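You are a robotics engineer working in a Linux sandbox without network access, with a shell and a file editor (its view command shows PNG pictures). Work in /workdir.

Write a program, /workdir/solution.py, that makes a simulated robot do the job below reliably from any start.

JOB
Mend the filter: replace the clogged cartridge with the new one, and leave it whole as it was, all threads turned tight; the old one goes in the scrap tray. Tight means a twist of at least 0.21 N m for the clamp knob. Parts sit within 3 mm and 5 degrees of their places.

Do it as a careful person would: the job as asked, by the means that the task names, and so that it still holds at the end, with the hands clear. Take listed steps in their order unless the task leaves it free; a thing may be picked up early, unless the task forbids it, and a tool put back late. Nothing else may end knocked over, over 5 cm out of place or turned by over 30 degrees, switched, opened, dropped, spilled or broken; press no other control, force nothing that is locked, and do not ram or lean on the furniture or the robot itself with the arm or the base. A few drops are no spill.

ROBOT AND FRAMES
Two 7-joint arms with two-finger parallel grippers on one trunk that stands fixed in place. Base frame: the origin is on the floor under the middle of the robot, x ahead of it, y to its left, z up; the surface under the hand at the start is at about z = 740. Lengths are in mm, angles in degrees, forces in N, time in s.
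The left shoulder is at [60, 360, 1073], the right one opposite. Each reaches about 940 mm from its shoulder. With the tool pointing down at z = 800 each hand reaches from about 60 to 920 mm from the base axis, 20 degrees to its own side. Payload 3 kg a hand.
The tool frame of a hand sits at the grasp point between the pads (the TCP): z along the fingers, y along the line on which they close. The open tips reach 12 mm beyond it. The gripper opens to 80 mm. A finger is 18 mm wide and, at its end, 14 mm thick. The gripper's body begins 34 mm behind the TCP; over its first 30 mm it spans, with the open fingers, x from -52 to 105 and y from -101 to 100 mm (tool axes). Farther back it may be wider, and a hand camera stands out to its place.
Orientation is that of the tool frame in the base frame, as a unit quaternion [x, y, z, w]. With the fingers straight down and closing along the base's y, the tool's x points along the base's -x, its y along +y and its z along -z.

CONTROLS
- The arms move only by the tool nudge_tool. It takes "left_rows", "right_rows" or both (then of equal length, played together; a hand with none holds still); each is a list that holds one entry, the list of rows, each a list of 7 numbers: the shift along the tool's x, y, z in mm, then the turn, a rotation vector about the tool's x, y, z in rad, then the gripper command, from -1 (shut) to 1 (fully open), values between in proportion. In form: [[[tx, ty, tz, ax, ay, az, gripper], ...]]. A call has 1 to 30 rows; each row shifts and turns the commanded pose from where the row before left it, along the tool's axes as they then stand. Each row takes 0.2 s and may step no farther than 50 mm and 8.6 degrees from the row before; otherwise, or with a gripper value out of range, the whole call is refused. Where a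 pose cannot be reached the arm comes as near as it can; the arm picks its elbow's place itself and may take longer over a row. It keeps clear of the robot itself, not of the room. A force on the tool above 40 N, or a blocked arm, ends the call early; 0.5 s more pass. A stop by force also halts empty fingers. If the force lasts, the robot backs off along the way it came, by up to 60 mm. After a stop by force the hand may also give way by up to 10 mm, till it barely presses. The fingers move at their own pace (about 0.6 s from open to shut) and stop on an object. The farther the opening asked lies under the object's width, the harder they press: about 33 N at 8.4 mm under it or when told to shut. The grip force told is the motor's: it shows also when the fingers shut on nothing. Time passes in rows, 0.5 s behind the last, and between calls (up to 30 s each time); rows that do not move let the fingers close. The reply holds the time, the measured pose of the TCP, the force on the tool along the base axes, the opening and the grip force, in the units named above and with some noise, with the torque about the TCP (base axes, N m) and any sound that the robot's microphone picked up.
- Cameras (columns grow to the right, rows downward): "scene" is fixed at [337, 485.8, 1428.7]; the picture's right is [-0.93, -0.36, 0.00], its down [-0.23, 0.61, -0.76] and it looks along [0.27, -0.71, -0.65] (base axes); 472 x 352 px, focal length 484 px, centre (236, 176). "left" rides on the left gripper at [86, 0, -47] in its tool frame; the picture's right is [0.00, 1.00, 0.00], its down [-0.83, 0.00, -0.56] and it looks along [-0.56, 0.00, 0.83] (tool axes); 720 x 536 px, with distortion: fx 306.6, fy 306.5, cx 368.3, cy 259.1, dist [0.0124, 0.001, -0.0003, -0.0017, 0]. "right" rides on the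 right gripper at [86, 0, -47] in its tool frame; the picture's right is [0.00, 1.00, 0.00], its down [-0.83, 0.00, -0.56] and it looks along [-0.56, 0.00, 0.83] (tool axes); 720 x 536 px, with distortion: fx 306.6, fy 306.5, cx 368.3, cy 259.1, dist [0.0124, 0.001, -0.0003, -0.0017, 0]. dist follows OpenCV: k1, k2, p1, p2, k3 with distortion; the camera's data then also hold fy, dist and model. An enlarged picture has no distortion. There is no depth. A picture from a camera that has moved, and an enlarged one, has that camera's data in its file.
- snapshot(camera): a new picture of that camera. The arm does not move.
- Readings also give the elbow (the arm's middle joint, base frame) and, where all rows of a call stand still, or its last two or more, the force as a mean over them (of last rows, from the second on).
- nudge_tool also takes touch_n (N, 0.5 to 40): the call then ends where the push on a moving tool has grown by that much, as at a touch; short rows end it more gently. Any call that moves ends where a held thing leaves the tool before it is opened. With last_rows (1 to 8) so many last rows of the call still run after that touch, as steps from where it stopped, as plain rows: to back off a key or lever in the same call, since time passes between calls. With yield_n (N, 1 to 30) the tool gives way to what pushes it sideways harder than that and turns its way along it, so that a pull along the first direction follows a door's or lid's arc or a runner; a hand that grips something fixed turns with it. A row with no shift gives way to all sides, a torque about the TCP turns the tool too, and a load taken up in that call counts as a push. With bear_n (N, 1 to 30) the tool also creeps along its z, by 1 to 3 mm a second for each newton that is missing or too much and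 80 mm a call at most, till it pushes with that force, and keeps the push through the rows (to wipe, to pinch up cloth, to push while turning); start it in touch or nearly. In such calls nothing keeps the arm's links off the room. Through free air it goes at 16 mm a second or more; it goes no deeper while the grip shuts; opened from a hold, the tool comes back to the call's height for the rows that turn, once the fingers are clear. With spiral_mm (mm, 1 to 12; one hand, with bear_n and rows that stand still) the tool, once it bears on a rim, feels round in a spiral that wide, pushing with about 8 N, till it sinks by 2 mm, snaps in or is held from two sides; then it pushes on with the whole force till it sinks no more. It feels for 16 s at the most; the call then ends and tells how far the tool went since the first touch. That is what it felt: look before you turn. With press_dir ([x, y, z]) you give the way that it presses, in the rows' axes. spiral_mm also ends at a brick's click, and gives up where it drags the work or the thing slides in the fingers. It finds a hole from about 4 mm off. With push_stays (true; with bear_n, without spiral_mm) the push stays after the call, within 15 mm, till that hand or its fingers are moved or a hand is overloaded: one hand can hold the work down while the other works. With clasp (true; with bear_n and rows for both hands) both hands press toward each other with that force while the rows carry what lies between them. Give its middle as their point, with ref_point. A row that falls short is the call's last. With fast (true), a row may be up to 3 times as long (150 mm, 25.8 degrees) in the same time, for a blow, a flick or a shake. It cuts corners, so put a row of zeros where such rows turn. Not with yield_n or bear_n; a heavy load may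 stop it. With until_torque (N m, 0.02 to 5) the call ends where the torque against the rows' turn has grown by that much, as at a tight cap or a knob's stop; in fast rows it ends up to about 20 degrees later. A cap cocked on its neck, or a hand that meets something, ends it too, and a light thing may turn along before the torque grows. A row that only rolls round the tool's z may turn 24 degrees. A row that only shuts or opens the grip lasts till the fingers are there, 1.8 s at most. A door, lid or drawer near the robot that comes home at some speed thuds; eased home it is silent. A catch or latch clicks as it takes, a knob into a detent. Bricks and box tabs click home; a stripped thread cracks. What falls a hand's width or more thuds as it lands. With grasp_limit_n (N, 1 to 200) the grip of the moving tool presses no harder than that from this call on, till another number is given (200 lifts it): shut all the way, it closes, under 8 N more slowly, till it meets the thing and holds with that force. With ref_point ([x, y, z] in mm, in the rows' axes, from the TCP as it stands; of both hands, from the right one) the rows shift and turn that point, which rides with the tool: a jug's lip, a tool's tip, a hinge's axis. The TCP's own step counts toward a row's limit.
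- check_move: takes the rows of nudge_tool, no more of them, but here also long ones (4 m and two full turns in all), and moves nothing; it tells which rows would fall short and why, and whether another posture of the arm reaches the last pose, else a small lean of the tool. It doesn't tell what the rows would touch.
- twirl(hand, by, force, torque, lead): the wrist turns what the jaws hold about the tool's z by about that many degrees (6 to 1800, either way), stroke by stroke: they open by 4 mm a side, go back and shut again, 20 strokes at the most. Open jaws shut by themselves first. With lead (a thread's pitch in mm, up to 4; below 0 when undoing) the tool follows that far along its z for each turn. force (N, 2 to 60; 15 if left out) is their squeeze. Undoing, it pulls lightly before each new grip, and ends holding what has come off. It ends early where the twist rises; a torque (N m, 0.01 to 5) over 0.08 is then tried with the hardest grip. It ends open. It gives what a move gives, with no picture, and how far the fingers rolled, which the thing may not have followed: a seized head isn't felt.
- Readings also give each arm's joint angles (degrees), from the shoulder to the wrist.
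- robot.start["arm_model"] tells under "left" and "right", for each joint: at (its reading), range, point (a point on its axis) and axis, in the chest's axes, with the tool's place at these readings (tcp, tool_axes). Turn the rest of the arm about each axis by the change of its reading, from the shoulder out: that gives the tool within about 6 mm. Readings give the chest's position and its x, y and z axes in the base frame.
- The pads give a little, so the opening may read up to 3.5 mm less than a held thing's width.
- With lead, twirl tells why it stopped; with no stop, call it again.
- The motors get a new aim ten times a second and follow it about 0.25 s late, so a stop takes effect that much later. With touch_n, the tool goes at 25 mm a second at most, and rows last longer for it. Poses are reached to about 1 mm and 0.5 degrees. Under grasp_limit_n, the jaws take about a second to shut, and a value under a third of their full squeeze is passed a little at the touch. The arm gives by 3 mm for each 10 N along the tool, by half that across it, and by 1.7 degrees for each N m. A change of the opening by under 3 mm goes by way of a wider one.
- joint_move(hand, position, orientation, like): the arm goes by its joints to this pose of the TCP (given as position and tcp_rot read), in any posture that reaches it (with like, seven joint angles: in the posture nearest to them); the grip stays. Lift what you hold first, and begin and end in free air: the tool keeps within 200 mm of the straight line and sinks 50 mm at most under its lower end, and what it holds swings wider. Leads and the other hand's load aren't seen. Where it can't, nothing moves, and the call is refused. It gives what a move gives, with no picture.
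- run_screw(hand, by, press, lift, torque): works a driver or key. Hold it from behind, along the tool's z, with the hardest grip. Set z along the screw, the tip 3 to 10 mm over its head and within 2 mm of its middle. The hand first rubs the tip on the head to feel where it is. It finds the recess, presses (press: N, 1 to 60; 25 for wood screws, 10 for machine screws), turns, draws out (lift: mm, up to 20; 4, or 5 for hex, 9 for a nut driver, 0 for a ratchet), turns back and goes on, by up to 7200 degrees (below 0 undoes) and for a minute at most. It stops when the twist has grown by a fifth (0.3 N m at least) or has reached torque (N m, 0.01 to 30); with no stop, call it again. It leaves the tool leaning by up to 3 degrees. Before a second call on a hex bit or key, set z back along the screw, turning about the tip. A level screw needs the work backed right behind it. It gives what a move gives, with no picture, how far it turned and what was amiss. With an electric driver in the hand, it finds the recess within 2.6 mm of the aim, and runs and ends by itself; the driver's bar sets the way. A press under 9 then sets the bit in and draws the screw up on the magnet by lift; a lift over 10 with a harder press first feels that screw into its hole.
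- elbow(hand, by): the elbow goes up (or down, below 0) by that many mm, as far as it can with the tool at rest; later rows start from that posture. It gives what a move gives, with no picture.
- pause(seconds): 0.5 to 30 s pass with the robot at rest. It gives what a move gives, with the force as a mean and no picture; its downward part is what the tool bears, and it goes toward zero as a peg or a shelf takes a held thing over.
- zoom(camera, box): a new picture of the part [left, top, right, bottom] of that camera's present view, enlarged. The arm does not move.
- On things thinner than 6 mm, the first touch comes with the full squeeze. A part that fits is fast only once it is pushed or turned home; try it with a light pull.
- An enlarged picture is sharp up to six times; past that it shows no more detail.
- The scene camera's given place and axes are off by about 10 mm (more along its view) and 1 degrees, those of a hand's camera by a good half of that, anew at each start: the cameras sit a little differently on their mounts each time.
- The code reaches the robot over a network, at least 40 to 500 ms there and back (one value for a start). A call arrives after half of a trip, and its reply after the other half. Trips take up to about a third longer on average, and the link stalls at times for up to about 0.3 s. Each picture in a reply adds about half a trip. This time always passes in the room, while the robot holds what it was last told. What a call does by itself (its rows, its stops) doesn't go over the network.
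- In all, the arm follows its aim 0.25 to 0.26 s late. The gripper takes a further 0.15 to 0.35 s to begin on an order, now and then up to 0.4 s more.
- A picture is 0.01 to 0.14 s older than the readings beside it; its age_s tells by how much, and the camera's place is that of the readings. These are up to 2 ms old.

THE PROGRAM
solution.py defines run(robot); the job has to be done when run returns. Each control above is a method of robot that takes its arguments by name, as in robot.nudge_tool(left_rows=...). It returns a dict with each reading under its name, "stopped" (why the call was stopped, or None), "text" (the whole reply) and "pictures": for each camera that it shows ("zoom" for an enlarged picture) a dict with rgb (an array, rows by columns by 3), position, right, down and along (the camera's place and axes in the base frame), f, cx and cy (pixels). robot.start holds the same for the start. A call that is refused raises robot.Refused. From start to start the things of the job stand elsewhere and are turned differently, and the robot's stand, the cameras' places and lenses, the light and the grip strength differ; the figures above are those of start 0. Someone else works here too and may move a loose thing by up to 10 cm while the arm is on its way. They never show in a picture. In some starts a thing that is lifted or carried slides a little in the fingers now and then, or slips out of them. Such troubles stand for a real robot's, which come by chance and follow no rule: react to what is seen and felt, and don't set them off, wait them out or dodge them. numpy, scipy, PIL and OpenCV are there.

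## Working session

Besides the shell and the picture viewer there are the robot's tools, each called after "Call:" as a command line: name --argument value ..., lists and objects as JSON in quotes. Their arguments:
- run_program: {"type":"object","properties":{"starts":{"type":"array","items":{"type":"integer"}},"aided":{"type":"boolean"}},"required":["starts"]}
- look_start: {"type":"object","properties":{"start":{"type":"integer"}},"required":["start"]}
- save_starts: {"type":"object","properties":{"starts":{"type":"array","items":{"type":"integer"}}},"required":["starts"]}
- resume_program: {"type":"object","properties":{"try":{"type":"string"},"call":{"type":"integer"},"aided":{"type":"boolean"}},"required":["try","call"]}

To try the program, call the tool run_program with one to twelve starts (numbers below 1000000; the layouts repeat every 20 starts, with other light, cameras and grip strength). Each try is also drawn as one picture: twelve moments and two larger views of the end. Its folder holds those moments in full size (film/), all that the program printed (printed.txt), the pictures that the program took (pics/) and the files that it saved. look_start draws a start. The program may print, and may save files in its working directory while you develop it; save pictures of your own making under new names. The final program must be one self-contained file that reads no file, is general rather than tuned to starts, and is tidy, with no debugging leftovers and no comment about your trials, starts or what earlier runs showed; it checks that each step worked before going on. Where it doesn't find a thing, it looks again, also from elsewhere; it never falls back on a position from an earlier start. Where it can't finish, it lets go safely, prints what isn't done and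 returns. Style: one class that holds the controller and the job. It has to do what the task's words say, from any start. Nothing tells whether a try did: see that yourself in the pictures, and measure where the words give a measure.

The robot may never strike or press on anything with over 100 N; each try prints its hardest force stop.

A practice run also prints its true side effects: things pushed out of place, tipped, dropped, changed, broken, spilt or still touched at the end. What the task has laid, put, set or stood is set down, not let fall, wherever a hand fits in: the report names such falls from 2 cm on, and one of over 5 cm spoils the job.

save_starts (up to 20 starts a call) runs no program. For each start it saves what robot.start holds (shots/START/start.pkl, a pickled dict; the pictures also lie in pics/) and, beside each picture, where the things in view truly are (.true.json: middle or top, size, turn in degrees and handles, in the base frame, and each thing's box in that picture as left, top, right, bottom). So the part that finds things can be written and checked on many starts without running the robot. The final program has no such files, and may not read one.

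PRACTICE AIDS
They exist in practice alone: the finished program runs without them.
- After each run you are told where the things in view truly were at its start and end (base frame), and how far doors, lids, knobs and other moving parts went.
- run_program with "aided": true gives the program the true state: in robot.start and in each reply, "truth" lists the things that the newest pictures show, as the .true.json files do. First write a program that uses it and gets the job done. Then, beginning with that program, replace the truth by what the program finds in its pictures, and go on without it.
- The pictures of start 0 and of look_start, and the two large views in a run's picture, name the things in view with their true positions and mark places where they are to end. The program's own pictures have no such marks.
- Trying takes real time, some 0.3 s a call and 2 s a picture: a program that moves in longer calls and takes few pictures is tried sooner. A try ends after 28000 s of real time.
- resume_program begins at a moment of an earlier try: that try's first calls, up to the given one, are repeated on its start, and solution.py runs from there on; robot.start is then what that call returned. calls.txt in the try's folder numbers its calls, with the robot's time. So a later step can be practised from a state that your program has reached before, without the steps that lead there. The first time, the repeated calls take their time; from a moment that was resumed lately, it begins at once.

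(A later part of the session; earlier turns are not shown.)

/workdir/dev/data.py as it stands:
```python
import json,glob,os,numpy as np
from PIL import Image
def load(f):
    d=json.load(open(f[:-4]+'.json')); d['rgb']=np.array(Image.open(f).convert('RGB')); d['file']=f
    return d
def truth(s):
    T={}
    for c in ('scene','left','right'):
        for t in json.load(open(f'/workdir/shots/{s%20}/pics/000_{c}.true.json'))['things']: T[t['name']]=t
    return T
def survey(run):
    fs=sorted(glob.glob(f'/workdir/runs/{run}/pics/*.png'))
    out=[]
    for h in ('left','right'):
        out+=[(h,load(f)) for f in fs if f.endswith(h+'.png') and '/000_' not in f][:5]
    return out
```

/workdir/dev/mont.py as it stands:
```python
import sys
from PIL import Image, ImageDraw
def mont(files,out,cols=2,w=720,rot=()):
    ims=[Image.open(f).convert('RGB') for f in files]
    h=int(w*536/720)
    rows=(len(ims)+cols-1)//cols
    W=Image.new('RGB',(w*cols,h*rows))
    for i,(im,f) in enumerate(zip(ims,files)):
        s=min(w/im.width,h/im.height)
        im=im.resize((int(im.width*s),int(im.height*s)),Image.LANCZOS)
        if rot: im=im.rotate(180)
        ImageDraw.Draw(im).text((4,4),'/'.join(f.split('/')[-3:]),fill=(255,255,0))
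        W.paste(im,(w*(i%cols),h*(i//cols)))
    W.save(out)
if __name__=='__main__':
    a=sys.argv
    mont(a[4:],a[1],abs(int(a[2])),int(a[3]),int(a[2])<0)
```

Call:
run_program --starts '[14,16,17,18,19,8]' --aided true

```text
start 14: the program ran to its end; ended at 566 s after 334 calls; force stops 0; side effects: none; picture: runs/016_start14/film.png
truly, at the start (base frame, mm): filter base middle [621.0, 43.0, 817.0], turned -144.0 degrees; new cartridge middle [630.0, 151.0, 770.0], turned 3.0 degrees; filter hood middle [621.0, 43.0, 839.0], turned -144.0 degrees; clamp knob middle [621.0, 43.0, 897.0], turned -144.0 degrees; scrap top [515.0, -105.0, 744.0], turned -90.0 degrees; yellow thermometer middle [580.0, -350.0, 861.0], turned -90.0 degrees; dropping funnel middle [502.0, -350.0, 846.0], turned -90.0 degrees; bulb condenser middle [666.0, -350.0, 850.0], turned -90.0 degrees; glassware holder middle [580.0, -350.0, 782.0], turned -90.0 degrees; scrap tray middle [515.0, -105.0, 754.0], turned -90.0 degrees; leaflet middle [808.0, 89.0, 873.0], turned -88.0 degrees
truly, at the end (base frame, mm): filter base middle [620.0, 41.0, 817.0], turned -146.0 degrees; new cartridge middle [621.0, 41.0, 825.0], turned 83.0 degrees; pressure plate middle [479.0, 171.0, 751.0], turned 75.0 degrees; filter hood middle [620.0, 41.0, 839.0], turned -146.0 degrees; clamp knob middle [500.0, 103.0, 754.0], turned 23.0 degrees; clogged cartridge middle [515.0, -105.0, 774.0], turned -143.0 degrees; scrap top [515.0, -105.0, 744.0], turned -90.0 degrees; dropping funnel middle [502.0, -350.0, 846.0], turned -90.0 degrees; yellow thermometer middle [580.0, -350.0, 861.0], turned -90.0 degrees; bulb condenser middle [666.0, -350.0, 850.0], turned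 -90.0 degrees; scrap tray middle [515.0, -105.0, 754.0], turned -90.0 degrees; glassware holder middle [580.0, -350.0, 782.0], turned -90.0 degrees
lost plate no fit plate
  now {'name': 'pressure plate', 'centre': [479.0, 171.0, 1107.0], 'size': [43.0, 43.0, 22.0], 'yaw': 75.0, 'tilt': 0, 'foot_top_z': [1096.0, 1118.0]}
lost plate stopped in row 5 (left hand): the force on the tool changed by as much as was asked; the c
  now {'name': 'pressure plate', 'centre': [479.0, 171.0, 751.0], 'size': [43.0, 43.0, 22.0], 'yaw': 75.0, 'tilt': 0, 'foot_top_z': [740.0, 762.0]}
lost plate stopped in row 4 (left hand): the force on the tool changed by as much as was asked; the c
  now {'name': 'pressure plate', 'centre': [479.0, 171.0, 751.0], 'size': [43.0, 43.0, 22.0], 'yaw': 75.0, 'tilt': 0, 'foot_top_z': [740.0, 762.0]}
lost knob out of reach
  now {'name': 'clamp knob', 'centre': [500.0, 103.0, 754.0], 'size': [33.0, 33.0, 28.0], 'yaw': 23.0, 'tilt': 0, 'foot_top_z': [740.0, 768.0]}
lost knob out of reach
  now {'name': 'clamp knob', 'centre': [500.0, 103.0, 754.0], 'size': [33.0, 33.0, 28.0], 'yaw': 23.0, 'tilt': 0, 'foot_top_z': [740.0, 768.0]}
lost knob out of reach
  now {'name': 'clamp knob', 'centre': [500.0, 103.0, 754.0], 'size': [33.0, 33.0, 28.0], 'yaw': 23.0, 'tilt': 0, 'foot_top_z': [740.0, 768.0]}

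start 16: the program ran to its end; ended at 62 s after 29 calls; force stops 0; side effects: none; picture: runs/016_start16/film.png
truly, at the start (base frame, mm): filter base middle [544.0, 151.0, 817.0], turned -100.0 degrees; new cartridge middle [709.0, 201.0, 770.0], turned -10.0 degrees; filter hood middle [544.0, 151.0, 839.0], turned -100.0 degrees; clamp knob middle [544.0, 151.0, 897.0], turned -100.0 degrees; scrap top [630.0, -34.0, 744.0], turned -29.0 degrees; scrap tray middle [630.0, -34.0, 754.0], turned -29.0 degrees; hose plug middle [395.0, 545.0, 747.0], turned -180.0 degrees; leaflet middle [836.0, -57.0, 873.0], turned -90.0 degrees
truly, at the end (base frame, mm): filter base middle [544.0, 151.0, 817.0], turned -100.0 degrees; new cartridge middle [709.0, 201.0, 770.0], turned -10.0 degrees; filter hood middle [544.0, 151.0, 839.0], turned -100.0 degrees; clamp knob middle [544.0, 151.0, 897.0], turned -100.0 degrees; scrap top [630.0, -34.0, 744.0], turned -29.0 degrees; scrap tray middle [630.0, -34.0, 754.0], turned -29.0 degrees; dropping funnel middle [502.0, -500.0, 846.0], turned -90.0 degrees; yellow thermometer middle [580.0, -500.0, 861.0], turned -90.0 degrees; bulb condenser middle [666.0, -500.0, 850.0], turned -90.0 degrees; leaflet middle [836.0, -57.0, 873.0], turned -90.0 degrees; glassware holder middle [580.0, -500.0, 782.0], turned -90.0 degrees
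LOST stopped in row 7 (left hand): the arm was blocked (hand on something outside); the commanded pose is now the measured one

start 17: the program ran to its end; ended at 654 s after 398 calls; force stops 0; side effects: none; picture: runs/016_start17/film.png
truly, at the start (base frame, mm): filter base middle [642.0, 130.0, 817.0], turned -78.0 degrees; new cartridge middle [523.0, 196.0, 770.0], turned -105.0 degrees; filter hood middle [642.0, 130.0, 839.0], turned -78.0 degrees; clamp knob middle [642.0, 130.0, 897.0], turned -78.0 degrees; scrap top [565.0, -105.0, 744.0], turned -90.0 degrees; yellow thermometer middle [630.0, -350.0, 861.0], turned -90.0 degrees; bulb condenser middle [716.0, -350.0, 850.0], turned -90.0 degrees; dropping funnel middle [552.0, -350.0, 846.0], turned -90.0 degrees; scrap tray middle [565.0, -105.0, 754.0], turned -90.0 degrees; glassware holder middle [630.0, -350.0, 782.0], turned -90.0 degrees; leaflet middle [816.0, 125.0, 873.0], turned -88.0 degrees
truly, at the end (base frame, mm): filter base middle [642.0, 130.0, 817.0], turned -79.0 degrees; new cartridge middle [641.0, 130.0, 825.0], turned 1.0 degrees; pressure plate middle [642.0, 130.0, 866.0], turned -133.0 degrees; filter hood middle [642.0, 130.0, 839.0], turned -73.0 degrees; clamp knob middle [619.0, 268.0, 754.0], turned -19.0 degrees; clogged cartridge middle [564.0, -106.0, 774.0], turned -71.0 degrees; scrap top [565.0, -105.0, 744.0], turned -90.0 degrees; dropping funnel middle [552.0, -350.0, 846.0], turned -90.0 degrees; yellow thermometer middle [630.0, -350.0, 861.0], turned -90.0 degrees; bulb condenser middle [716.0, -350.0, 850.0], turned -90.0 degrees; scrap tray middle [565.0, -105.0, 754.0], turned -90.0 degrees; glassware holder middle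 [630.0, -350.0, 782.0], turned -90.0 degrees
lost new no fit new
  now {'name': 'new cartridge', 'centre': [482.0, 170.0, 1080.0], 'size': [42.0, 42.0, 60.0], 'yaw': -45.0, 'tilt': 0, 'foot_top_z': [1050.0, 1110.0]}
lost knob out of reach
  now {'name': 'clamp knob', 'centre': [619.0, 268.0, 754.0], 'size': [33.0, 33.0, 28.0], 'yaw': -19.0, 'tilt': 0, 'foot_top_z': [740.0, 768.0]}
lost knob out of reach
  now {'name': 'clamp knob', 'centre': [619.0, 268.0, 754.0], 'size': [33.0, 33.0, 28.0], 'yaw': -19.0, 'tilt': 0, 'foot_top_z': [740.0, 768.0]}
lost knob out of reach
  now {'name': 'clamp knob', 'centre': [619.0, 268.0, 754.0], 'size': [33.0, 33.0, 28.0], 'yaw': -19.0, 'tilt': 0, 'foot_top_z': [740.0, 768.0]}

start 18: the program ran to its end; ended at 770 s after 367 calls; force stops 0; side effects: none; picture: runs/016_start18/film.png
truly, at the start (base frame, mm): filter base middle [616.0, -93.0, 817.0], turned -12.0 degrees; new cartridge middle [714.0, 67.0, 770.0], turned 157.0 degrees; filter hood middle [616.0, -93.0, 839.0], turned -12.0 degrees; clamp knob middle [616.0, -93.0, 897.0], turned -12.0 degrees; scrap top [515.0, -305.0, 744.0], turned -90.0 degrees; dropping funnel middle [502.0, -550.0, 846.0], turned -90.0 degrees; yellow thermometer middle [580.0, -550.0, 861.0], turned -90.0 degrees; scrap tray middle [515.0, -305.0, 754.0], turned -90.0 degrees; bulb condenser middle [666.0, -550.0, 850.0], turned -90.0 degrees; glassware holder middle [580.0, -550.0, 782.0], turned -90.0 degrees
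truly, at the end (base frame, mm): filter base middle [614.0, -92.0, 817.0], turned -17.0 degrees; pressure plate middle [614.0, -92.0, 866.0], turned -62.0 degrees; filter hood middle [614.0, -92.0, 839.0], turned -20.0 degrees; clamp knob middle [614.0, -92.0, 897.0], turned 168.0 degrees; clogged cartridge middle [516.0, -306.0, 774.0], turned -2.0 degrees; scrap top [515.0, -305.0, 744.0], turned -90.0 degrees; dropping funnel middle [502.0, -550.0, 846.0], turned -90.0 degrees; yellow thermometer middle [580.0, -550.0, 861.0], turned -90.0 degrees; bulb condenser middle [666.0, -550.0, 850.0], turned -90.0 degrees; hose plug middle [350.0, 450.0, 747.0], turned -180.0 degrees; hose plug middle [395.0, 495.0, 747.0], turned -180.0 degrees; hose plug middle [305.0, 415.0, 747.0], turned -180.0 degrees; scrap tray middle [515.0, -305.0, 754.0], turned -90.0 degrees
lost plate stopped in row 26 (right hand): the held thing left the tool; the commanded pose is now th
  now {'name': 'pressure plate', 'centre': [522.0, -32.0, 751.0], 'size': [43.0, 43.0, 22.0], 'yaw': 134.0, 'tilt': 0, 'foot_top_z': [740.0, 763.0]}
lost hood no fit hood
  now {'name': 'filter hood', 'centre': [477.0, 168.0, 1073.0], 'size': [58.0, 58.0, 88.0], 'yaw': -11.0, 'tilt': 1, 'foot_top_z': [1029.0, 1117.0]}

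start 19: the program ran to its end; ended at 55 s after 32 calls; force stops 0; side effects: mf new is still touched; picture: runs/016_start19/film.png
truly, at the start (base frame, mm): filter base middle [540.0, 46.0, 817.0], turned -108.0 degrees; new cartridge middle [649.0, 157.0, 770.0], turned 90.0 degrees; filter hood middle [540.0, 46.0, 839.0], turned -108.0 degrees; clamp knob middle [540.0, 46.0, 897.0], turned -108.0 degrees; scrap top [567.0, -124.0, 744.0], turned 129.0 degrees; leaflet middle [823.0, -176.0, 873.0], turned -88.0 degrees; scrap tray middle [567.0, -124.0, 754.0], turned 129.0 degrees; yellow thermometer middle [580.0, -550.0, 861.0], turned -90.0 degrees; bulb condenser middle [666.0, -550.0, 850.0], turned -90.0 degrees; dropping funnel middle [502.0, -550.0, 846.0], turned -90.0 degrees; hose plug middle [350.0, 450.0, 747.0], turned -180.0 degrees; hose plug middle [305.0, 415.0, 747.0], turned -180.0 degrees
truly, at the end (base frame, mm): filter base middle [540.0, 46.0, 817.0], turned -108.0 degrees; new cartridge middle [649.0, 156.0, 770.0], turned 91.0 degrees; pressure plate middle [540.0, 46.0, 866.0], turned -108.0 degrees; filter hood middle [540.0, 46.0, 839.0], turned -108.0 degrees; clamp knob middle [540.0, 46.0, 897.0], turned -108.0 degrees; scrap top [567.0, -124.0, 744.0], turned 129.0 degrees; scrap tray middle [567.0, -124.0, 754.0], turned 129.0 degrees; dropping funnel middle [502.0, -550.0, 846.0], turned -90.0 degrees; yellow thermometer middle [580.0, -550.0, 861.0], turned -90.0 degrees; leaflet middle [823.0, -176.0, 873.0], turned -88.0 degrees; bulb condenser middle [666.0, -550.0, 850.0], turned -90.0 degrees; hose plug middle [305.0, 415.0, 747.0], turned -180.0 degrees; hose plug middle [350.0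, 450.0, 747.0], turned -180.0 degrees
LOST stopped in row 6 (left hand): the force on the tool changed by as much as was asked; the commanded pose now lies on the row's line, as far along as the tool got

start 8: the program ran to its end; ended at 62 s after 32 calls; force stops 0; side effects: none; picture: runs/016_start8/film.png
truly, at the start (base frame, mm): filter base middle [612.0, 286.0, 817.0], turned -111.0 degrees; new cartridge middle [524.0, 57.0, 770.0], turned 74.0 degrees; filter hood middle [612.0, 286.0, 839.0], turned -111.0 degrees; clamp knob middle [612.0, 286.0, 897.0], turned -111.0 degrees; scrap top [565.0, -155.0, 744.0], turned -90.0 degrees; scrap tray middle [565.0, -155.0, 754.0], turned -90.0 degrees; dropping funnel middle [552.0, -400.0, 846.0], turned -90.0 degrees; hose plug middle [355.0, 565.0, 747.0], turned -180.0 degrees
truly, at the end (base frame, mm): filter base middle [612.0, 286.0, 817.0], turned -111.0 degrees; new cartridge middle [524.0, 57.0, 770.0], turned 74.0 degrees; filter hood middle [612.0, 286.0, 839.0], turned -111.0 degrees; clamp knob middle [612.0, 286.0, 897.0], turned -111.0 degrees; scrap top [565.0, -155.0, 744.0], turned -90.0 degrees; leaflet middle [856.0, 93.0, 873.0], turned -91.0 degrees; hose plug middle [355.0, 565.0, 747.0], turned -180.0 degrees; hose plug middle [400.0, 600.0, 747.0], turned -180.0 degrees; hose plug middle [445.0, 645.0, 747.0], turned -180.0 degrees; scrap tray middle [565.0, -155.0, 754.0], turned -90.0 degrees
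LOST out of reach
```

```bash
cd /workdir; cat > dev/short.sh <<'E'
sed -E "s/np.float64//g; s/\('(filter ba|scrap)[^)]*\), //g; s/\.0\b//g; s/ T \[[^]]*\]//; s/  +/ /g; s/the force on the tool changed by as much as was asked.*/TOUCH/" | cut -c1-${1:-250}
E
for s in 14 17 18; do echo == $s; grep -E 'MOUNT' runs/016_start$s/log.txt | tr '\n' ';' | sed 's/MOUNT //g; s/  */ /g'; echo; tail -1 runs/016_start$s/log.txt | cut -c1-50; done; for s in 16 19 8; do echo == $s; grep -v LOOK runs/016_start$s/log.txt | sed -n '/^helper/,$p' | tail -5 | sh dev/short.sh; done; echo; grep -m1 -B3 'out of reach' runs/016_start14/log.txt | grep -v LOOK | sh dev/short.sh;  grep -m1 -B2 'out of reach' runs/016_start17/log.txt | grep -v LOOK | sh dev/short.sh; sed -n '/MOUNT knob/,$p' runs/016_start18/log.txt | grep -E '^(roll|p |pull|g )' | sed -E 's/ j \[[^]]*\]//; s/ yt [^]]*\]//;s/ W [0-9]*//' | cut -c1-170 | head -50
```

```text
== 14
new (0, 0) [0.2 0. 0.3];plate (0, 0) [ 0.5 -0.3 4.1];plate (1, 0) [1.1 0.1 4.2];plate (-1, 0) [-0.8 0.2 4.3];plate (0, 1) [0.2 0.9 4.4];plate (0, -1) [ 0.3 -1.5 4.2];plate (1.5, 1.5) [1.5 1.3 4.3];plate (-1.5, 1.5) [-1. 1.1 4.4];plate (-1.5, -1.5) [-1.4 -1.7 4.2];plate (1.5, -1.5) [ 0.9 -1.6 4.2];hood (0, 0) [ 0.2 0. -1. ];
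->[ 420  400 1150] t 565.7 W 1219 l [ 418.8  399.7
== 17
new (0, 0) [0. 0. 3.1];new (1, 0) [ 1.3 -0.5 3. ];new (-1, 0) [-0.5 0.8 2.8];new (0, 1) [1.4 0.7 2.9];new (0, -1) [-0.6 -1.5 2.9];new (1.5, 1.5) [2.2 1. 3. ];new (-1.5, 1.5) [-1.3 2.1 2.9];new (-1.5, -1.5) [-1.7 -1.9 3. ];new (1.5, -1.5) [ 1.7 -0.2 2.9];new (0, 0) [ 0.6 -1.1 0.4];plate (0, 0) [ 0. -1.2 37.7];plate (1, 0) [ 0.6 0.7 21.8];plate (-1, 0) [-1.3 0.7 -0.5];hood (0, 0) [ 0.3 1. 12.4];hood (1, 0) [ 1.6 0.7 12.6];hood (-1, 0) [-1.1 -0.1 13.4];hood (0, 1) [ 0.9 1.1 -0.4];
->[ 420  400 1150] t 654.1 W 1338 l [ 419.2  396.1
== 18
new (0, 0) [-0.4 -0.5 -1.3];plate (0, 0) [ 0.5 -0.2 -0.1];hood (0, 0) [ -0.4 -1.1 110. ];hood (1, 0) [ 0.6 0.2 110.3];hood (-1, 0) [ -1.3 0.6 110.3];hood (0, 1) [ 0.1 0.9 110.3];hood (0, -1) [ 0.7 -0.5 110.2];hood (1.5, 1.5) [ 1.2 2.3 110.3];hood (-1.5, 1.5) [ -1. 0.9 110.3];hood (-1.5, -1.5) [ -1.6 -2. 110.4];hood (1.5, -1.5) [ 1.6 -0.9 110.2];hood (0, 0) [ 0.2 -0.4 -0.2];knob (0, 0) [ 0.3 -0.5 -1.4];
->[ 420  400 1150] t 770.1 W 1753 l [ 422.6  401.3
== 16
helper left -83.355564859286 48.1455478753042
->[ 537.3 208.6 1065. ] t 56.1 W 57 l [ 536.5 209.3 1064.6] yt [ 96.7 -82.1] F [-0.1, 0.3, 0.4] w 80.1 0 j [-19 0 14 139 86 83 42] 
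->[537.3 208.6 865. ] t 58.2 W 59 l [535.7 211.3 905.2] yt [ 96.3 -81.8] F [-0.2, -0.2, 0.6] w 80.1 0.1 j [-20 23 15 135 85 77 23] ['the left wrist leant on something, up to 133 N', 'stopped in row 7 (left hand): the arm was blocked (hand on somethin
== 19
helper left -103.19137410827602 16.01588910939813
->[ 553.2 102.5 1065. ] t 46.9 W 56 l [ 553.9 102.7 1065.1] yt [ 76.7 -82. ] F [-0.4, 0.6, 0.6] w 80 0 j [-10 13 18 122 77 86 46] 
->[553.2 102.5 865. ] t 49 W 59 l [553.3 102.9 864.5] yt [ 76.7 -81.8] F [0.33, 0.15, -0.44] w 80 0.1 j [ -9 38 18 117 74 77 28] 
->[546.4 73.3 815. ] t 50.6 W 62 l [546.7 74. 814.6] yt [ 76.7 -81.9] F [0, -0.8, 0.3] w 80 0 j [ -7 46 18 114 75 74 25] 
->[541.8 53.8 795. ] t 52.5 W 64 l [544.3 62.7 803.8] yt [ 76.8 -81.5] F [-0.6, 0, 4.5] w 80 0 j [ -6 47 19 113 76 72 24] ['stopped in row 6 (left hand): TOUCH
== 8
helper right 109.4864700749867 43.066615331270526
->[ 631.3 231.3 1065. ] t 52.3 W 60 r [ 629.4 230. 1065.2] yt [-70. -81.9] F [0.7, -0.7, 0.4] w 80.2 0 j [20 51 23 66 72 66 68] 
->[631.3 231.3 865. ] t 54.7 W 62 r [630.2 230.7 862. ] yt [-70.7 -82. ] F [0.37, 0.18, -0.45] w 80.2 0.1 j [22 72 23 56 72 64 56] 
->[621.3 259.6 815. ] t 56.6 W 66 r [620. 258.9 815. ] yt [-70.6 -81.9] F [-1.4, -0.2, -0.4] w 80.2 0.1 j [27 84 23 42 70 64 58] 
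->[614.7 278.5 795. ] t 58.8 W 68 r [616.6 271.2 797.7] yt [-70.8 -81.9] F [-0.5, 0.1, 0.3] w 80.2 0.1 j [32 96 26 22 64 66 65] ['right hand out of reach, approached as far as the arm can: row 7 (row 7: joint 2 at its end (1 is at the shoul']

yaw 16.459045473927354
jaw t 485 W 987 r [ 418.7 -401. 1148.4] yt [-0.1 0.1] F [-0.15, 0.14, -0.04] w 49.8 0.1 j [-13 -36 5 141 3 75 -10] 
->[500. 103. 940.] t 489.1 W 1002 r [500. 101. 939.7] yt [16.4 0.1] F [-0.4, -0.3, 0.1] w 49.8 0.1 j [ 16 28 34 106 -19 52 42] 
->[500. 103. 834.] t 490.1 W 1005 r [499.9 101.8 909.7] yt [16.4 0.1] F [-0.2, -0.3, -0.4] w 49.8 0 j [ 16 31 34 106 -22 49 44] ['right hand out of reach, approached as far as the arm can: row 1 (row 1: the arm would meet the other arm; sho']
yaw -11.673155139877018
jaw t 571.3 W 1082 r [ 420.4 -401.6 1150.5] yt [0. 0.1] F [-0.04, 0.17, 0.14] w 50.2 0.1 j [-10 -36 3 141 2 75 -8] 
->[619. 268. 940.] t 576.5 W 1098 r [607.6 223.6 955. ] yt [-10.8 0.2] F [0.2, -0.4, -0.1] w 50.2 0.1 j [ 38 65 24 35 -22 82 63] ['right hand out of reach, approached as far as the arm can: row 18 (row 18: the arm is stretched; short by 10']
roll240 t 652.9 r [614.8 -92.7 911.5] F [0.9, -1.4, 4.0] T [-0.02, 0.02, 0.0] w 32.0 31.8 
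pull True
roll240 t 664.0 r [614.6 -92.5 911.5] F [1.7, -2.4, 4.9] T [-0.04, 0.06, 0.02] w 31.6 31.8 
pull True
roll240 t 675.1 r [614.  -91.7 910.9] F [3.0, -1.9, 0.3] T [0.14, -0.25, 0.03] w 31.6 31.9 
roll240 t 682.5 r [613.5 -92.4 910.2] F [4.3, -1.3, 1.6] T [0.19, -0.29, 0.03] w 31.7 32.0 
roll240 t 690.8 r [613.9 -92.1 908.7] F [2.9, -0.2, -0.3] T [0.22, -0.26, -0.04] w 31.6 32.1 
roll240 t 698.0 r [614.4 -92.2 908.1] F [1.7, -1.6, 1.5] T [0.09, -0.17, -0.01] w 31.6 31.9 
roll240 t 705.5 r [613.9 -92.1 906.6] F [0.7, -0.6, 1.1] T [0.27, -0.12, 0.01] w 31.6 32.0 
roll240 t 712.9 r [614.1 -92.6 906.1] F [2.8, -1.4, 2.4] T [0.21, -0.17, -0.05] w 31.7 32.3 
roll240 t 723.1 r [614.  -91.9 904.6] F [2.2, -0.8, 0.3] T [0.19, -0.22, 0.07] w 31.5 32.1 
roll240 t 728.7 r [613.7 -92.1 905.7] F [0.4, 1.0, 0.1] T [-0.05, -0.06, -0.04] w 31.8 32.1 ['stopped in row 2 (right hand): the torque grew by the amount asked; the comm
roll6 t 730.6 r [613.6 -92.1 905.7] F [0.0, -1.1, 0.0] T [0.02, 0.04, 0.06] w 31.8 32.0 
p t 732.0 r [613.6 -92.  905.7] F [-0.18, -0.02, -0.07] T [-0.01, -0.1, 0.14] w 31.8 32.2 
g t 732.0 l [615.5 -82.5 795.4] F [0.3, -0.01, 0.29] T [0.13, 0.1, -0.18] w 65.1 32.1 
roll6 t 733.3 r [613.6 -92.  905.7] F [-0.5, -0.2, 0.1] T [0.06, 0.06, 0.15] w 31.8 31.9 
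p t 734.7 r [613.6 -92.  905.7] F [-0.37, 0.11, 0.3] T [-0.06, 0.07, 0.07] w 31.8 31.7 
g t 734.7 l [615.5 -82.5 795.4] F [0.65, -0.48, -0.12] T [0.11, 0.01, 0.0] w 65.1 31.7 
roll6 t 736.1 r [613.5 -92.  905.7] F [-2.2, -0.1, 0.7] T [0.01, -0.05, 0.27] w 31.8 31.8 
p t 737.5 r [613.5 -92.  905.7] F [-0.54, 0.33, 0.03] T [0.06, -0.1, 0.16] w 31.8 32.4 
g t 737.5 l [615.4 -82.5 795.4] F [0.0, -0.21, 0.03] T [0.01, 0.13, -0.22] w 65.1 31.6 
roll6 t 738.8 r [613.5 -92.  905.7] F [-0.4, -0.2, 0.1] T [0.06, 0.1, 0.36] w 31.8 31.6 
p t 740.2 r [613.5 -91.9 905.7] F [-0.03, 0.23, 0.05] T [0.11, -0.05, 0.18] w 31.8 31.8 
g t 740.2 l [615.4 -82.5 795.4] F [0.7, -0.27, -0.02] T [-0.06, 0.13, -0.24] w 65.1 31.7 
roll6 t 741.4 r [613.3 -91.9 905.7] F [-0.2, -0.3, -0.3] T [0.08, 0.1, 0.35] w 31.8 31.7 
p t 742.8 r [613.4 -91.8 905.7] F [-0.3, -0.16, 0.32] T [0.17, 0.04, 0.3] w 31.8 32.1 
g t 742.8 l [615.3 -82.4 795.4] F [0.5, -0.21, 0.16] T [-0.01, -0.05, -0.27] w 65.1 31.8 
roll6 t 744.1 r [613.3 -91.8 905.7] F [1.5, -0.1, 0.9] T [0.11, -0.01, 0.43] w 31.8 32.7 
p t 745.5 r [613.4 -91.7 905.7] F [-0.07, -0.13, 0.36] T [0.03, 0.14, 0.41] w 31.8 32.0 
g t 745.5 l [615.3 -82.4 795.4] F [-0.19, -0.42, -0.12] T [-0.07, -0.13, -0.48] w 65.1 31.6 
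roll6 t 746.8 r [613.4 -91.6 905.7] F [-1.8, 1.2, 0.5] T [0.04, 0.06, 0.61] w 31.8 32.4 
p t 748.2 r [613.5 -91.8 905.7] F [-2.78, 1.01, 0.28] T [0.1, 0.06, 0.53] w 31.8 32.6 
g t 748.2 l [615.4 -82.6 795.5] F [1.13, -0.75, -0.15] T [-0.06, 0.08, -0.5] w 65.1 31.9 
```

```bash
cd /workdir/dev; cat >> data.py <<'E'
import pickle
NAMES={'knob':'clamp knob','hood':'filter hood','plate':'pressure plate','old':'clogged cartridge','new':'new cartridge','base':'filter base','tray':'scrap tray'}
def records(run):
    out=[]
    for f in sorted(glob.glob(f'/workdir/runs/{run}/v*.pkl')):
        r=pickle.load(open(f,'rb')); r['file']=f[:-4]+'.png'; r['n']=int(f[-7:-4]); r['T']={t['name']:t for t in r['truth']}; out.append(r)
    return out
def pic(r):
    p=dict(r['pic']); p['rgb']=np.array(Image.open(r['file']).convert('RGB')); return p
E
python3 - <<'E'
from data import *
np.set_printoptions(precision=0,suppress=True)
for run in ['015_start12','015_start13','016_start14','016_start17','016_start18']:
    print(run,end=': ')
    for r in records(run):
        if r['held'] and NAMES[r['held']] in r['T']:
            t=r['T'][NAMES[r['held']]]; p,R=r['pos']; o=R.T@(np.array(t['centre'])-p)
            print(r['n'],r['tag'].replace(' ','_'),'%.0f,%.0f,%.0f'%tuple(o),'t%d'%t['tilt'],end=' | ')
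    print('\n')
E
cd ..; python3 dev/mont.py dev/m.png 3 620 runs/016_start16/film/11*.png runs/016_start16/v00{1,4}.png runs/016_start16/v01[12].png runs/016_start19/film/11*.png
```

```text
015_start12: 14 knob_off 0,-0,12 t0 | 15 held -0,1,14 t0 | 16 over_knob -1,-0,13 t0 | 20 held_hood -1,0,29 t0 | 21 over_hood -0,-0,29 t0 | 25 held_plate -0,0,8 t0 | 26 over_plate 0,-0,8 t0 | 30 held_old -0,0,37 t0 | 31 over_old -0,0,37 t0 | 35 held_new -1,-0,37 t0 | 36 aim_new -1,-1,36 t0 | 37 aim_new -1,-1,36 t0 | 38 down_new -0,0,37 t0 | 42 held_plate 14,-84,181 t0 | 43 aim_plate -113,-324,181 t0 | 44 aim_plate -113,-324,181 t0 | 45 down_plate -114,-324,156 t0 | 46 down_plate -113,-324,156 t0 | 47 down_plate -115,-325,155 t0 | 48 down_plate -114,-325,156 t0 | 49 down_plate -113,-323,156 t0 | 50 down_plate -111,-325,155 t0 | 51 down_plate -116,-327,155 t0 | 52 down_plate -116,-322,155 t0 | 53 down_plate -113,-323,155 t0 | 54 lost -232,-652,397 t0 | 55 lost -113,-324,161 t0 | 

015_start13: 14 knob_off -1,-1,10 t1 | 15 held -1,-1,10 t1 | 16 over_knob -1,-0,11 t1 | 20 held_hood -0,0,29 t0 | 21 over_hood 0,-0,29 t0 | 25 held_plate -1,-0,9 t0 | 26 over_plate -0,-0,9 t0 | 30 held_old -1,0,38 t0 | 31 over_old -1,-0,38 t0 | 35 held_new 1,0,37 t0 | 36 aim_new -0,0,36 t0 | 37 aim_new -0,0,36 t0 | 38 down_new 0,-0,37 t0 | 42 held_plate -0,-1,8 t0 | 43 lost -92,-372,397 t0 | 44 lost -6,49,180 t0 | 

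016_start14: 14 knob_off -0,0,11 t0 | 15 held 0,-0,10 t0 | 16 over_knob 0,0,11 t1 | 20 held_hood -1,-0,29 t0 | 21 over_hood -0,-0,30 t0 | 25 held_plate -1,-0,7 t1 | 26 over_plate -1,-0,8 t0 | 30 held_old -1,0,37 t0 | 31 over_old -1,0,37 t0 | 35 held_new -1,-0,37 t0 | 36 aim_new 0,-1,37 t0 | 37 aim_new 0,-1,37 t0 | 38 down_new 0,-0,37 t0 | 42 held_plate 0,0,8 t0 | 43 aim_plate 0,-0,13 t0 | 44 aim_plate 0,1,13 t0 | 45 down_plate 0,0,13 t0 | 58 held_hood -0,-0,28 t0 | 59 aim_hood -0,-0,28 t0 | 60 aim_hood -0,-0,28 t0 | 61 down_hood 0,0,28 t0 | 

016_start17: 14 knob_off -1,1,11 t0 | 15 held -0,-0,11 t0 | 16 over_knob -1,1,10 t0 | 20 held_hood 1,1,30 t0 | 21 over_hood -0,1,30 t0 | 25 held_plate -0,-0,8 t0 | 26 over_plate -1,-0,8 t0 | 30 held_old 1,0,38 t0 | 31 over_old 1,-0,38 t0 | 35 held_new -0,-0,38 t0 | 36 aim_new -0,0,38 t0 | 37 aim_new -0,0,40 t0 | 38 down_new 0,-0,40 t0 | 44 held_new 0,0,37 t0 | 45 aim_new 1,1,37 t1 | 46 aim_new 1,1,37 t1 | 47 down_new 1,0,37 t1 | 51 held_plate 0,0,8 t0 | 52 aim_plate 0,0,8 t0 | 53 aim_plate 0,0,8 t0 | 54 down_plate 0,0,9 t0 | 58 held_hood 1,-0,29 t0 | 59 aim_hood 1,-1,29 t0 | 60 aim_hood 1,-1,29 t0 | 61 down_hood 1,-0,28 t0 | 

016_start18: 14 knob_off -1,-0,11 t0 | 15 held -0,0,11 t0 | 16 over_knob -0,0,11 t0 | 20 held_hood -0,-0,29 t0 | 21 over_hood 0,0,29 t0 | 25 held_plate 0,-0,8 t0 | 30 held_plate -1,-0,9 t0 | 31 over_plate -1,-0,9 t1 | 35 held_old 0,-0,37 t0 | 36 over_old -0,0,37 t0 | 40 held_new -0,-0,35 t0 | 41 aim_new -0,0,36 t0 | 42 aim_new -0,0,36 t0 | 43 down_new -0,0,36 t0 | 47 held_plate -1,0,9 t0 | 48 aim_plate -0,-0,9 t0 | 49 aim_plate -0,-0,9 t0 | 50 down_plate -1,0,9 t0 | 54 held_hood 1,-0,48 t0 | 55 aim_hood 1,-0,48 t0 | 56 aim_hood 1,-0,48 t0 | 57 down_hood 1,0,48 t0 | 62 held_hood 0,0,29 t0 | 63 aim_hood 1,0,28 t0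 | 64 aim_hood 1,0,28 t0 | 65 down_hood 1,0,29 t0 | 70 held_knob 0,0,9 t0 | 71 aim_knob 0,0,10 t0 | 72 aim_knob 0,0,10 t0 | 73 down_knob 1,-0,9 t0 | 
```

View /workdir/dev/m.png

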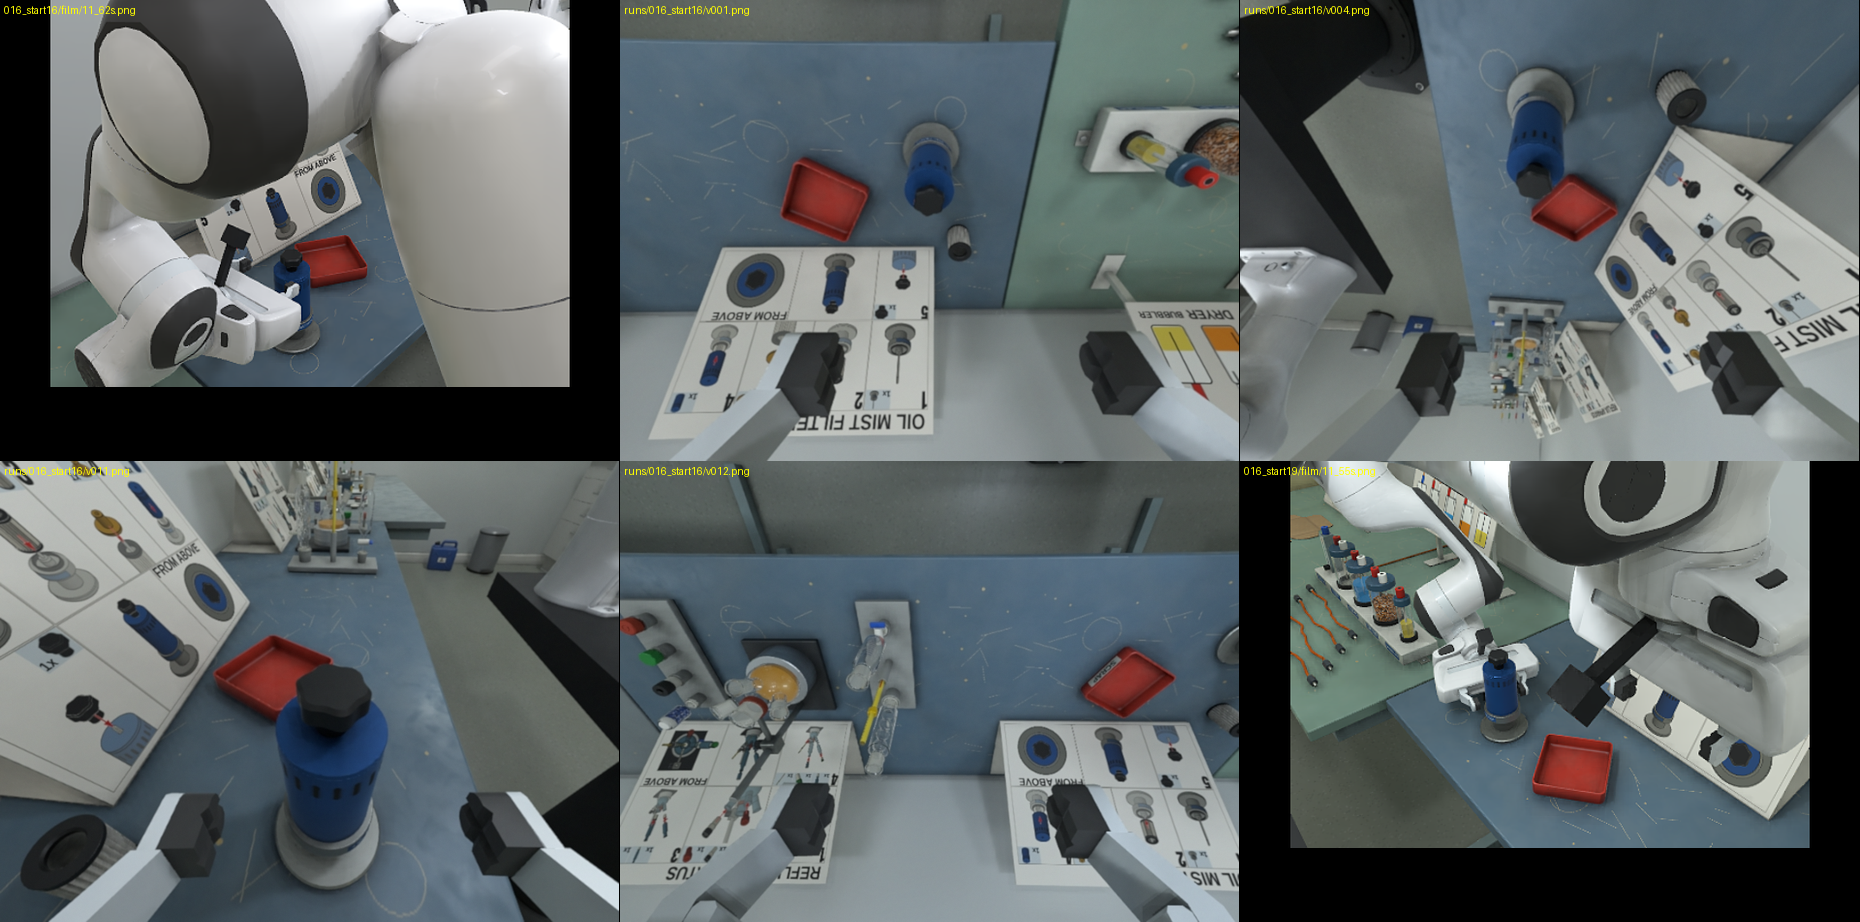

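```bash
cd /workdir; ls; ls dev runs; wc -l dev/*.py; cat dev/core.py
```

```text
dev
pics
runs
shots
solution.py
start0
dev:
aided.py
base.py
base2.py
cal.py
cal13.pkl
core.py
data.py
hm.py
kin.py
m.png
m2.png
mont.py
ov.py
ov_left0.png
ov_left1.png
ov_right0.png
ov_right1.png
ov_scene0.png
ov_scene1.png
short.sh
t1.py

runs:
002_start0
003_start0
004_start0
005_start0
005_start2
005_start7
006_start0
007_start0
008_start0
009_start0
010_start0
011_start0
012_start0
013_start0
013_start1
013_start10
013_start11
013_start2
013_start3
013_start4
013_start5
013_start6
013_start7
013_start8
013_start9
014_start1
015_start12
015_start13
016_start14
016_start16
016_start17
016_start18
016_start19
016_start8
  206 dev/aided.py
   43 dev/base.py
   48 dev/base2.py
   55 dev/cal.py
  100 dev/core.py
   25 dev/data.py
   51 dev/hm.py
   42 dev/kin.py
   17 dev/mont.py
   19 dev/ov.py
   11 dev/t1.py
  617 total
import cv2,time
T0=time.time()
import numpy as np
from scipy import ndimage
from scipy.optimize import least_squares
from scipy.spatial.transform import Rotation
np.set_printoptions(precision=2,suppress=True,linewidth=160)

SIDE = {"left": 1, "right": -1}
TABLE = 740.0

LOG=open('log.txt','w',buffering=1)
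def log(*a): print(*a,file=LOG)
class Core:
    def __init__(self, robot):
        self.robot = robot
        self.state = robot.start
        self.aim = {}
        self.jaws = {}
        for hand in SIDE:
            self.sync(hand)
            self.jaws[hand] = -1.0 if self.state[hand+'_grasp_force']>5 else min(1.0,self.state[hand+'_width']/40-1)

    @staticmethod
    def frame(yaw, tilt=0.0):
        return Rotation.from_euler("ZY", [yaw, 180 - tilt], degrees=True).as_matrix()

    def read(self, hand, name):
        return np.array(self.state[f"{hand}_{name}"], float)

    def pose(self, hand):
        return self.read(hand, "position"), Rotation.from_quat(self.read(hand, "tcp_rot")).as_matrix()

    def sync(self, hand):
        self.aim[hand] = self.pose(hand)

    def call(self, name, **arguments):
        reply = getattr(self.robot, name)(**arguments)
        if "left_position" in reply:
            self.state = reply
        return reply

    @staticmethod
    def angles(axes):
        yaw = np.degrees(np.arctan2(-axes[0, 1], axes[1, 1]))
        return yaw, np.degrees(np.arctan2(-axes[2, 0], -axes[2, 2]))

    @staticmethod
    def azimuth(hand, point):
        return np.degrees(np.arctan2(point[1] - SIDE[hand] * 360, point[0] - 60))

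    def unwrap(self, hand, point, yaw, tilt):
        middle = self.azimuth(hand, point) - SIDE[hand] * (45 if tilt > -60 else -120)
        return middle + (yaw - middle + 180) % 360 - 180

    def show(s,h,tag=''):
        r=s.state; p,R=s.pose(h)
        ex=[l[:110] for l in r['text'].split('\n') if not l.startswith(('left_','right_','chest','clock','left joints','right joints','stops so far'))]
        log(tag,'t',r['clock'],'W',int(time.time()-T0),h[0],p,'yt',np.array(s.angles(R)).round(1),'F',r.get(h+'_mean force',r[h+'_wrist_force']),'T',r[h+'_torque'],'w',r[h+'_width'],r[h+'_grasp_force'],'j',np.round(r[h+'_joint angles']).astype(int),ex or '')

    def play(self, hand, rows, **options):
        for first in range(0, len(rows), 30):
            batch = []
            for row in rows[first:first + 30]:
                if len(row)>6: self.jaws[hand]=float(np.clip(row[6]/40-1,-1,1))
                batch.append([*map(float, row[:6]), self.jaws[hand]])
            reply = self.call("nudge_tool", **{hand + "_rows": [batch]}, **options)
            point, axes = self.aim[hand]
            for row in batch:
                point, axes = point + axes @ row[:3], axes @ Rotation.from_rotvec(row[3:6]).as_matrix()
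            self.aim[hand] = point, axes
            short = "out of reach" in reply["text"]
            if reply["stopped"] or short or "bear_n" in options:
                self.sync(hand)
            if reply["stopped"] or short:
                return reply["stopped"] or "out of reach"
        return None

    def move(self, hand, point, yaw=None, tilt=None, step=40.0, rest=0, **options):
        if np.linalg.norm(self.aim[hand][0]-self.pose(hand)[0])>7: log('RESYNC'); self.sync(hand)
        start, axes = self.aim[hand]
        yaw0, tilt0 = self.angles(axes)
        yaw, tilt = yaw0 if yaw is None else yaw, tilt0 if tilt is None else tilt
        first = np.r_[start, self.unwrap(hand, start, yaw0, tilt0), tilt0]
        last = np.r_[point, self.unwrap(hand, point, yaw, tilt), tilt]
        count = int(max(np.linalg.norm((last - first)[:3]) / step, np.linalg.norm((last - first)[3:]) / 7.5)) + 1
        rows = []
        for way in np.linspace(first, last, count + 1)[1:]:
            turned = self.frame(*way[3:])
            rows.append(np.r_[axes.T @ (way[:3] - start), Rotation.from_matrix(axes.T @ turned).as_rotvec()])
            start, axes = way[:3], turned
        r=self.play(hand, rows + [np.zeros(6)] * rest, **options)
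        self.show(hand,f'->{np.round(point,1)}')
        return r

    def jaw(self, hand, width, **options):
        self.jaws[hand] = float(np.clip(width / 40 - 1, -1, 1))
        r=self.play(hand, [np.zeros(6)], **options)
        self.show(hand,'jaw')
        return r
```

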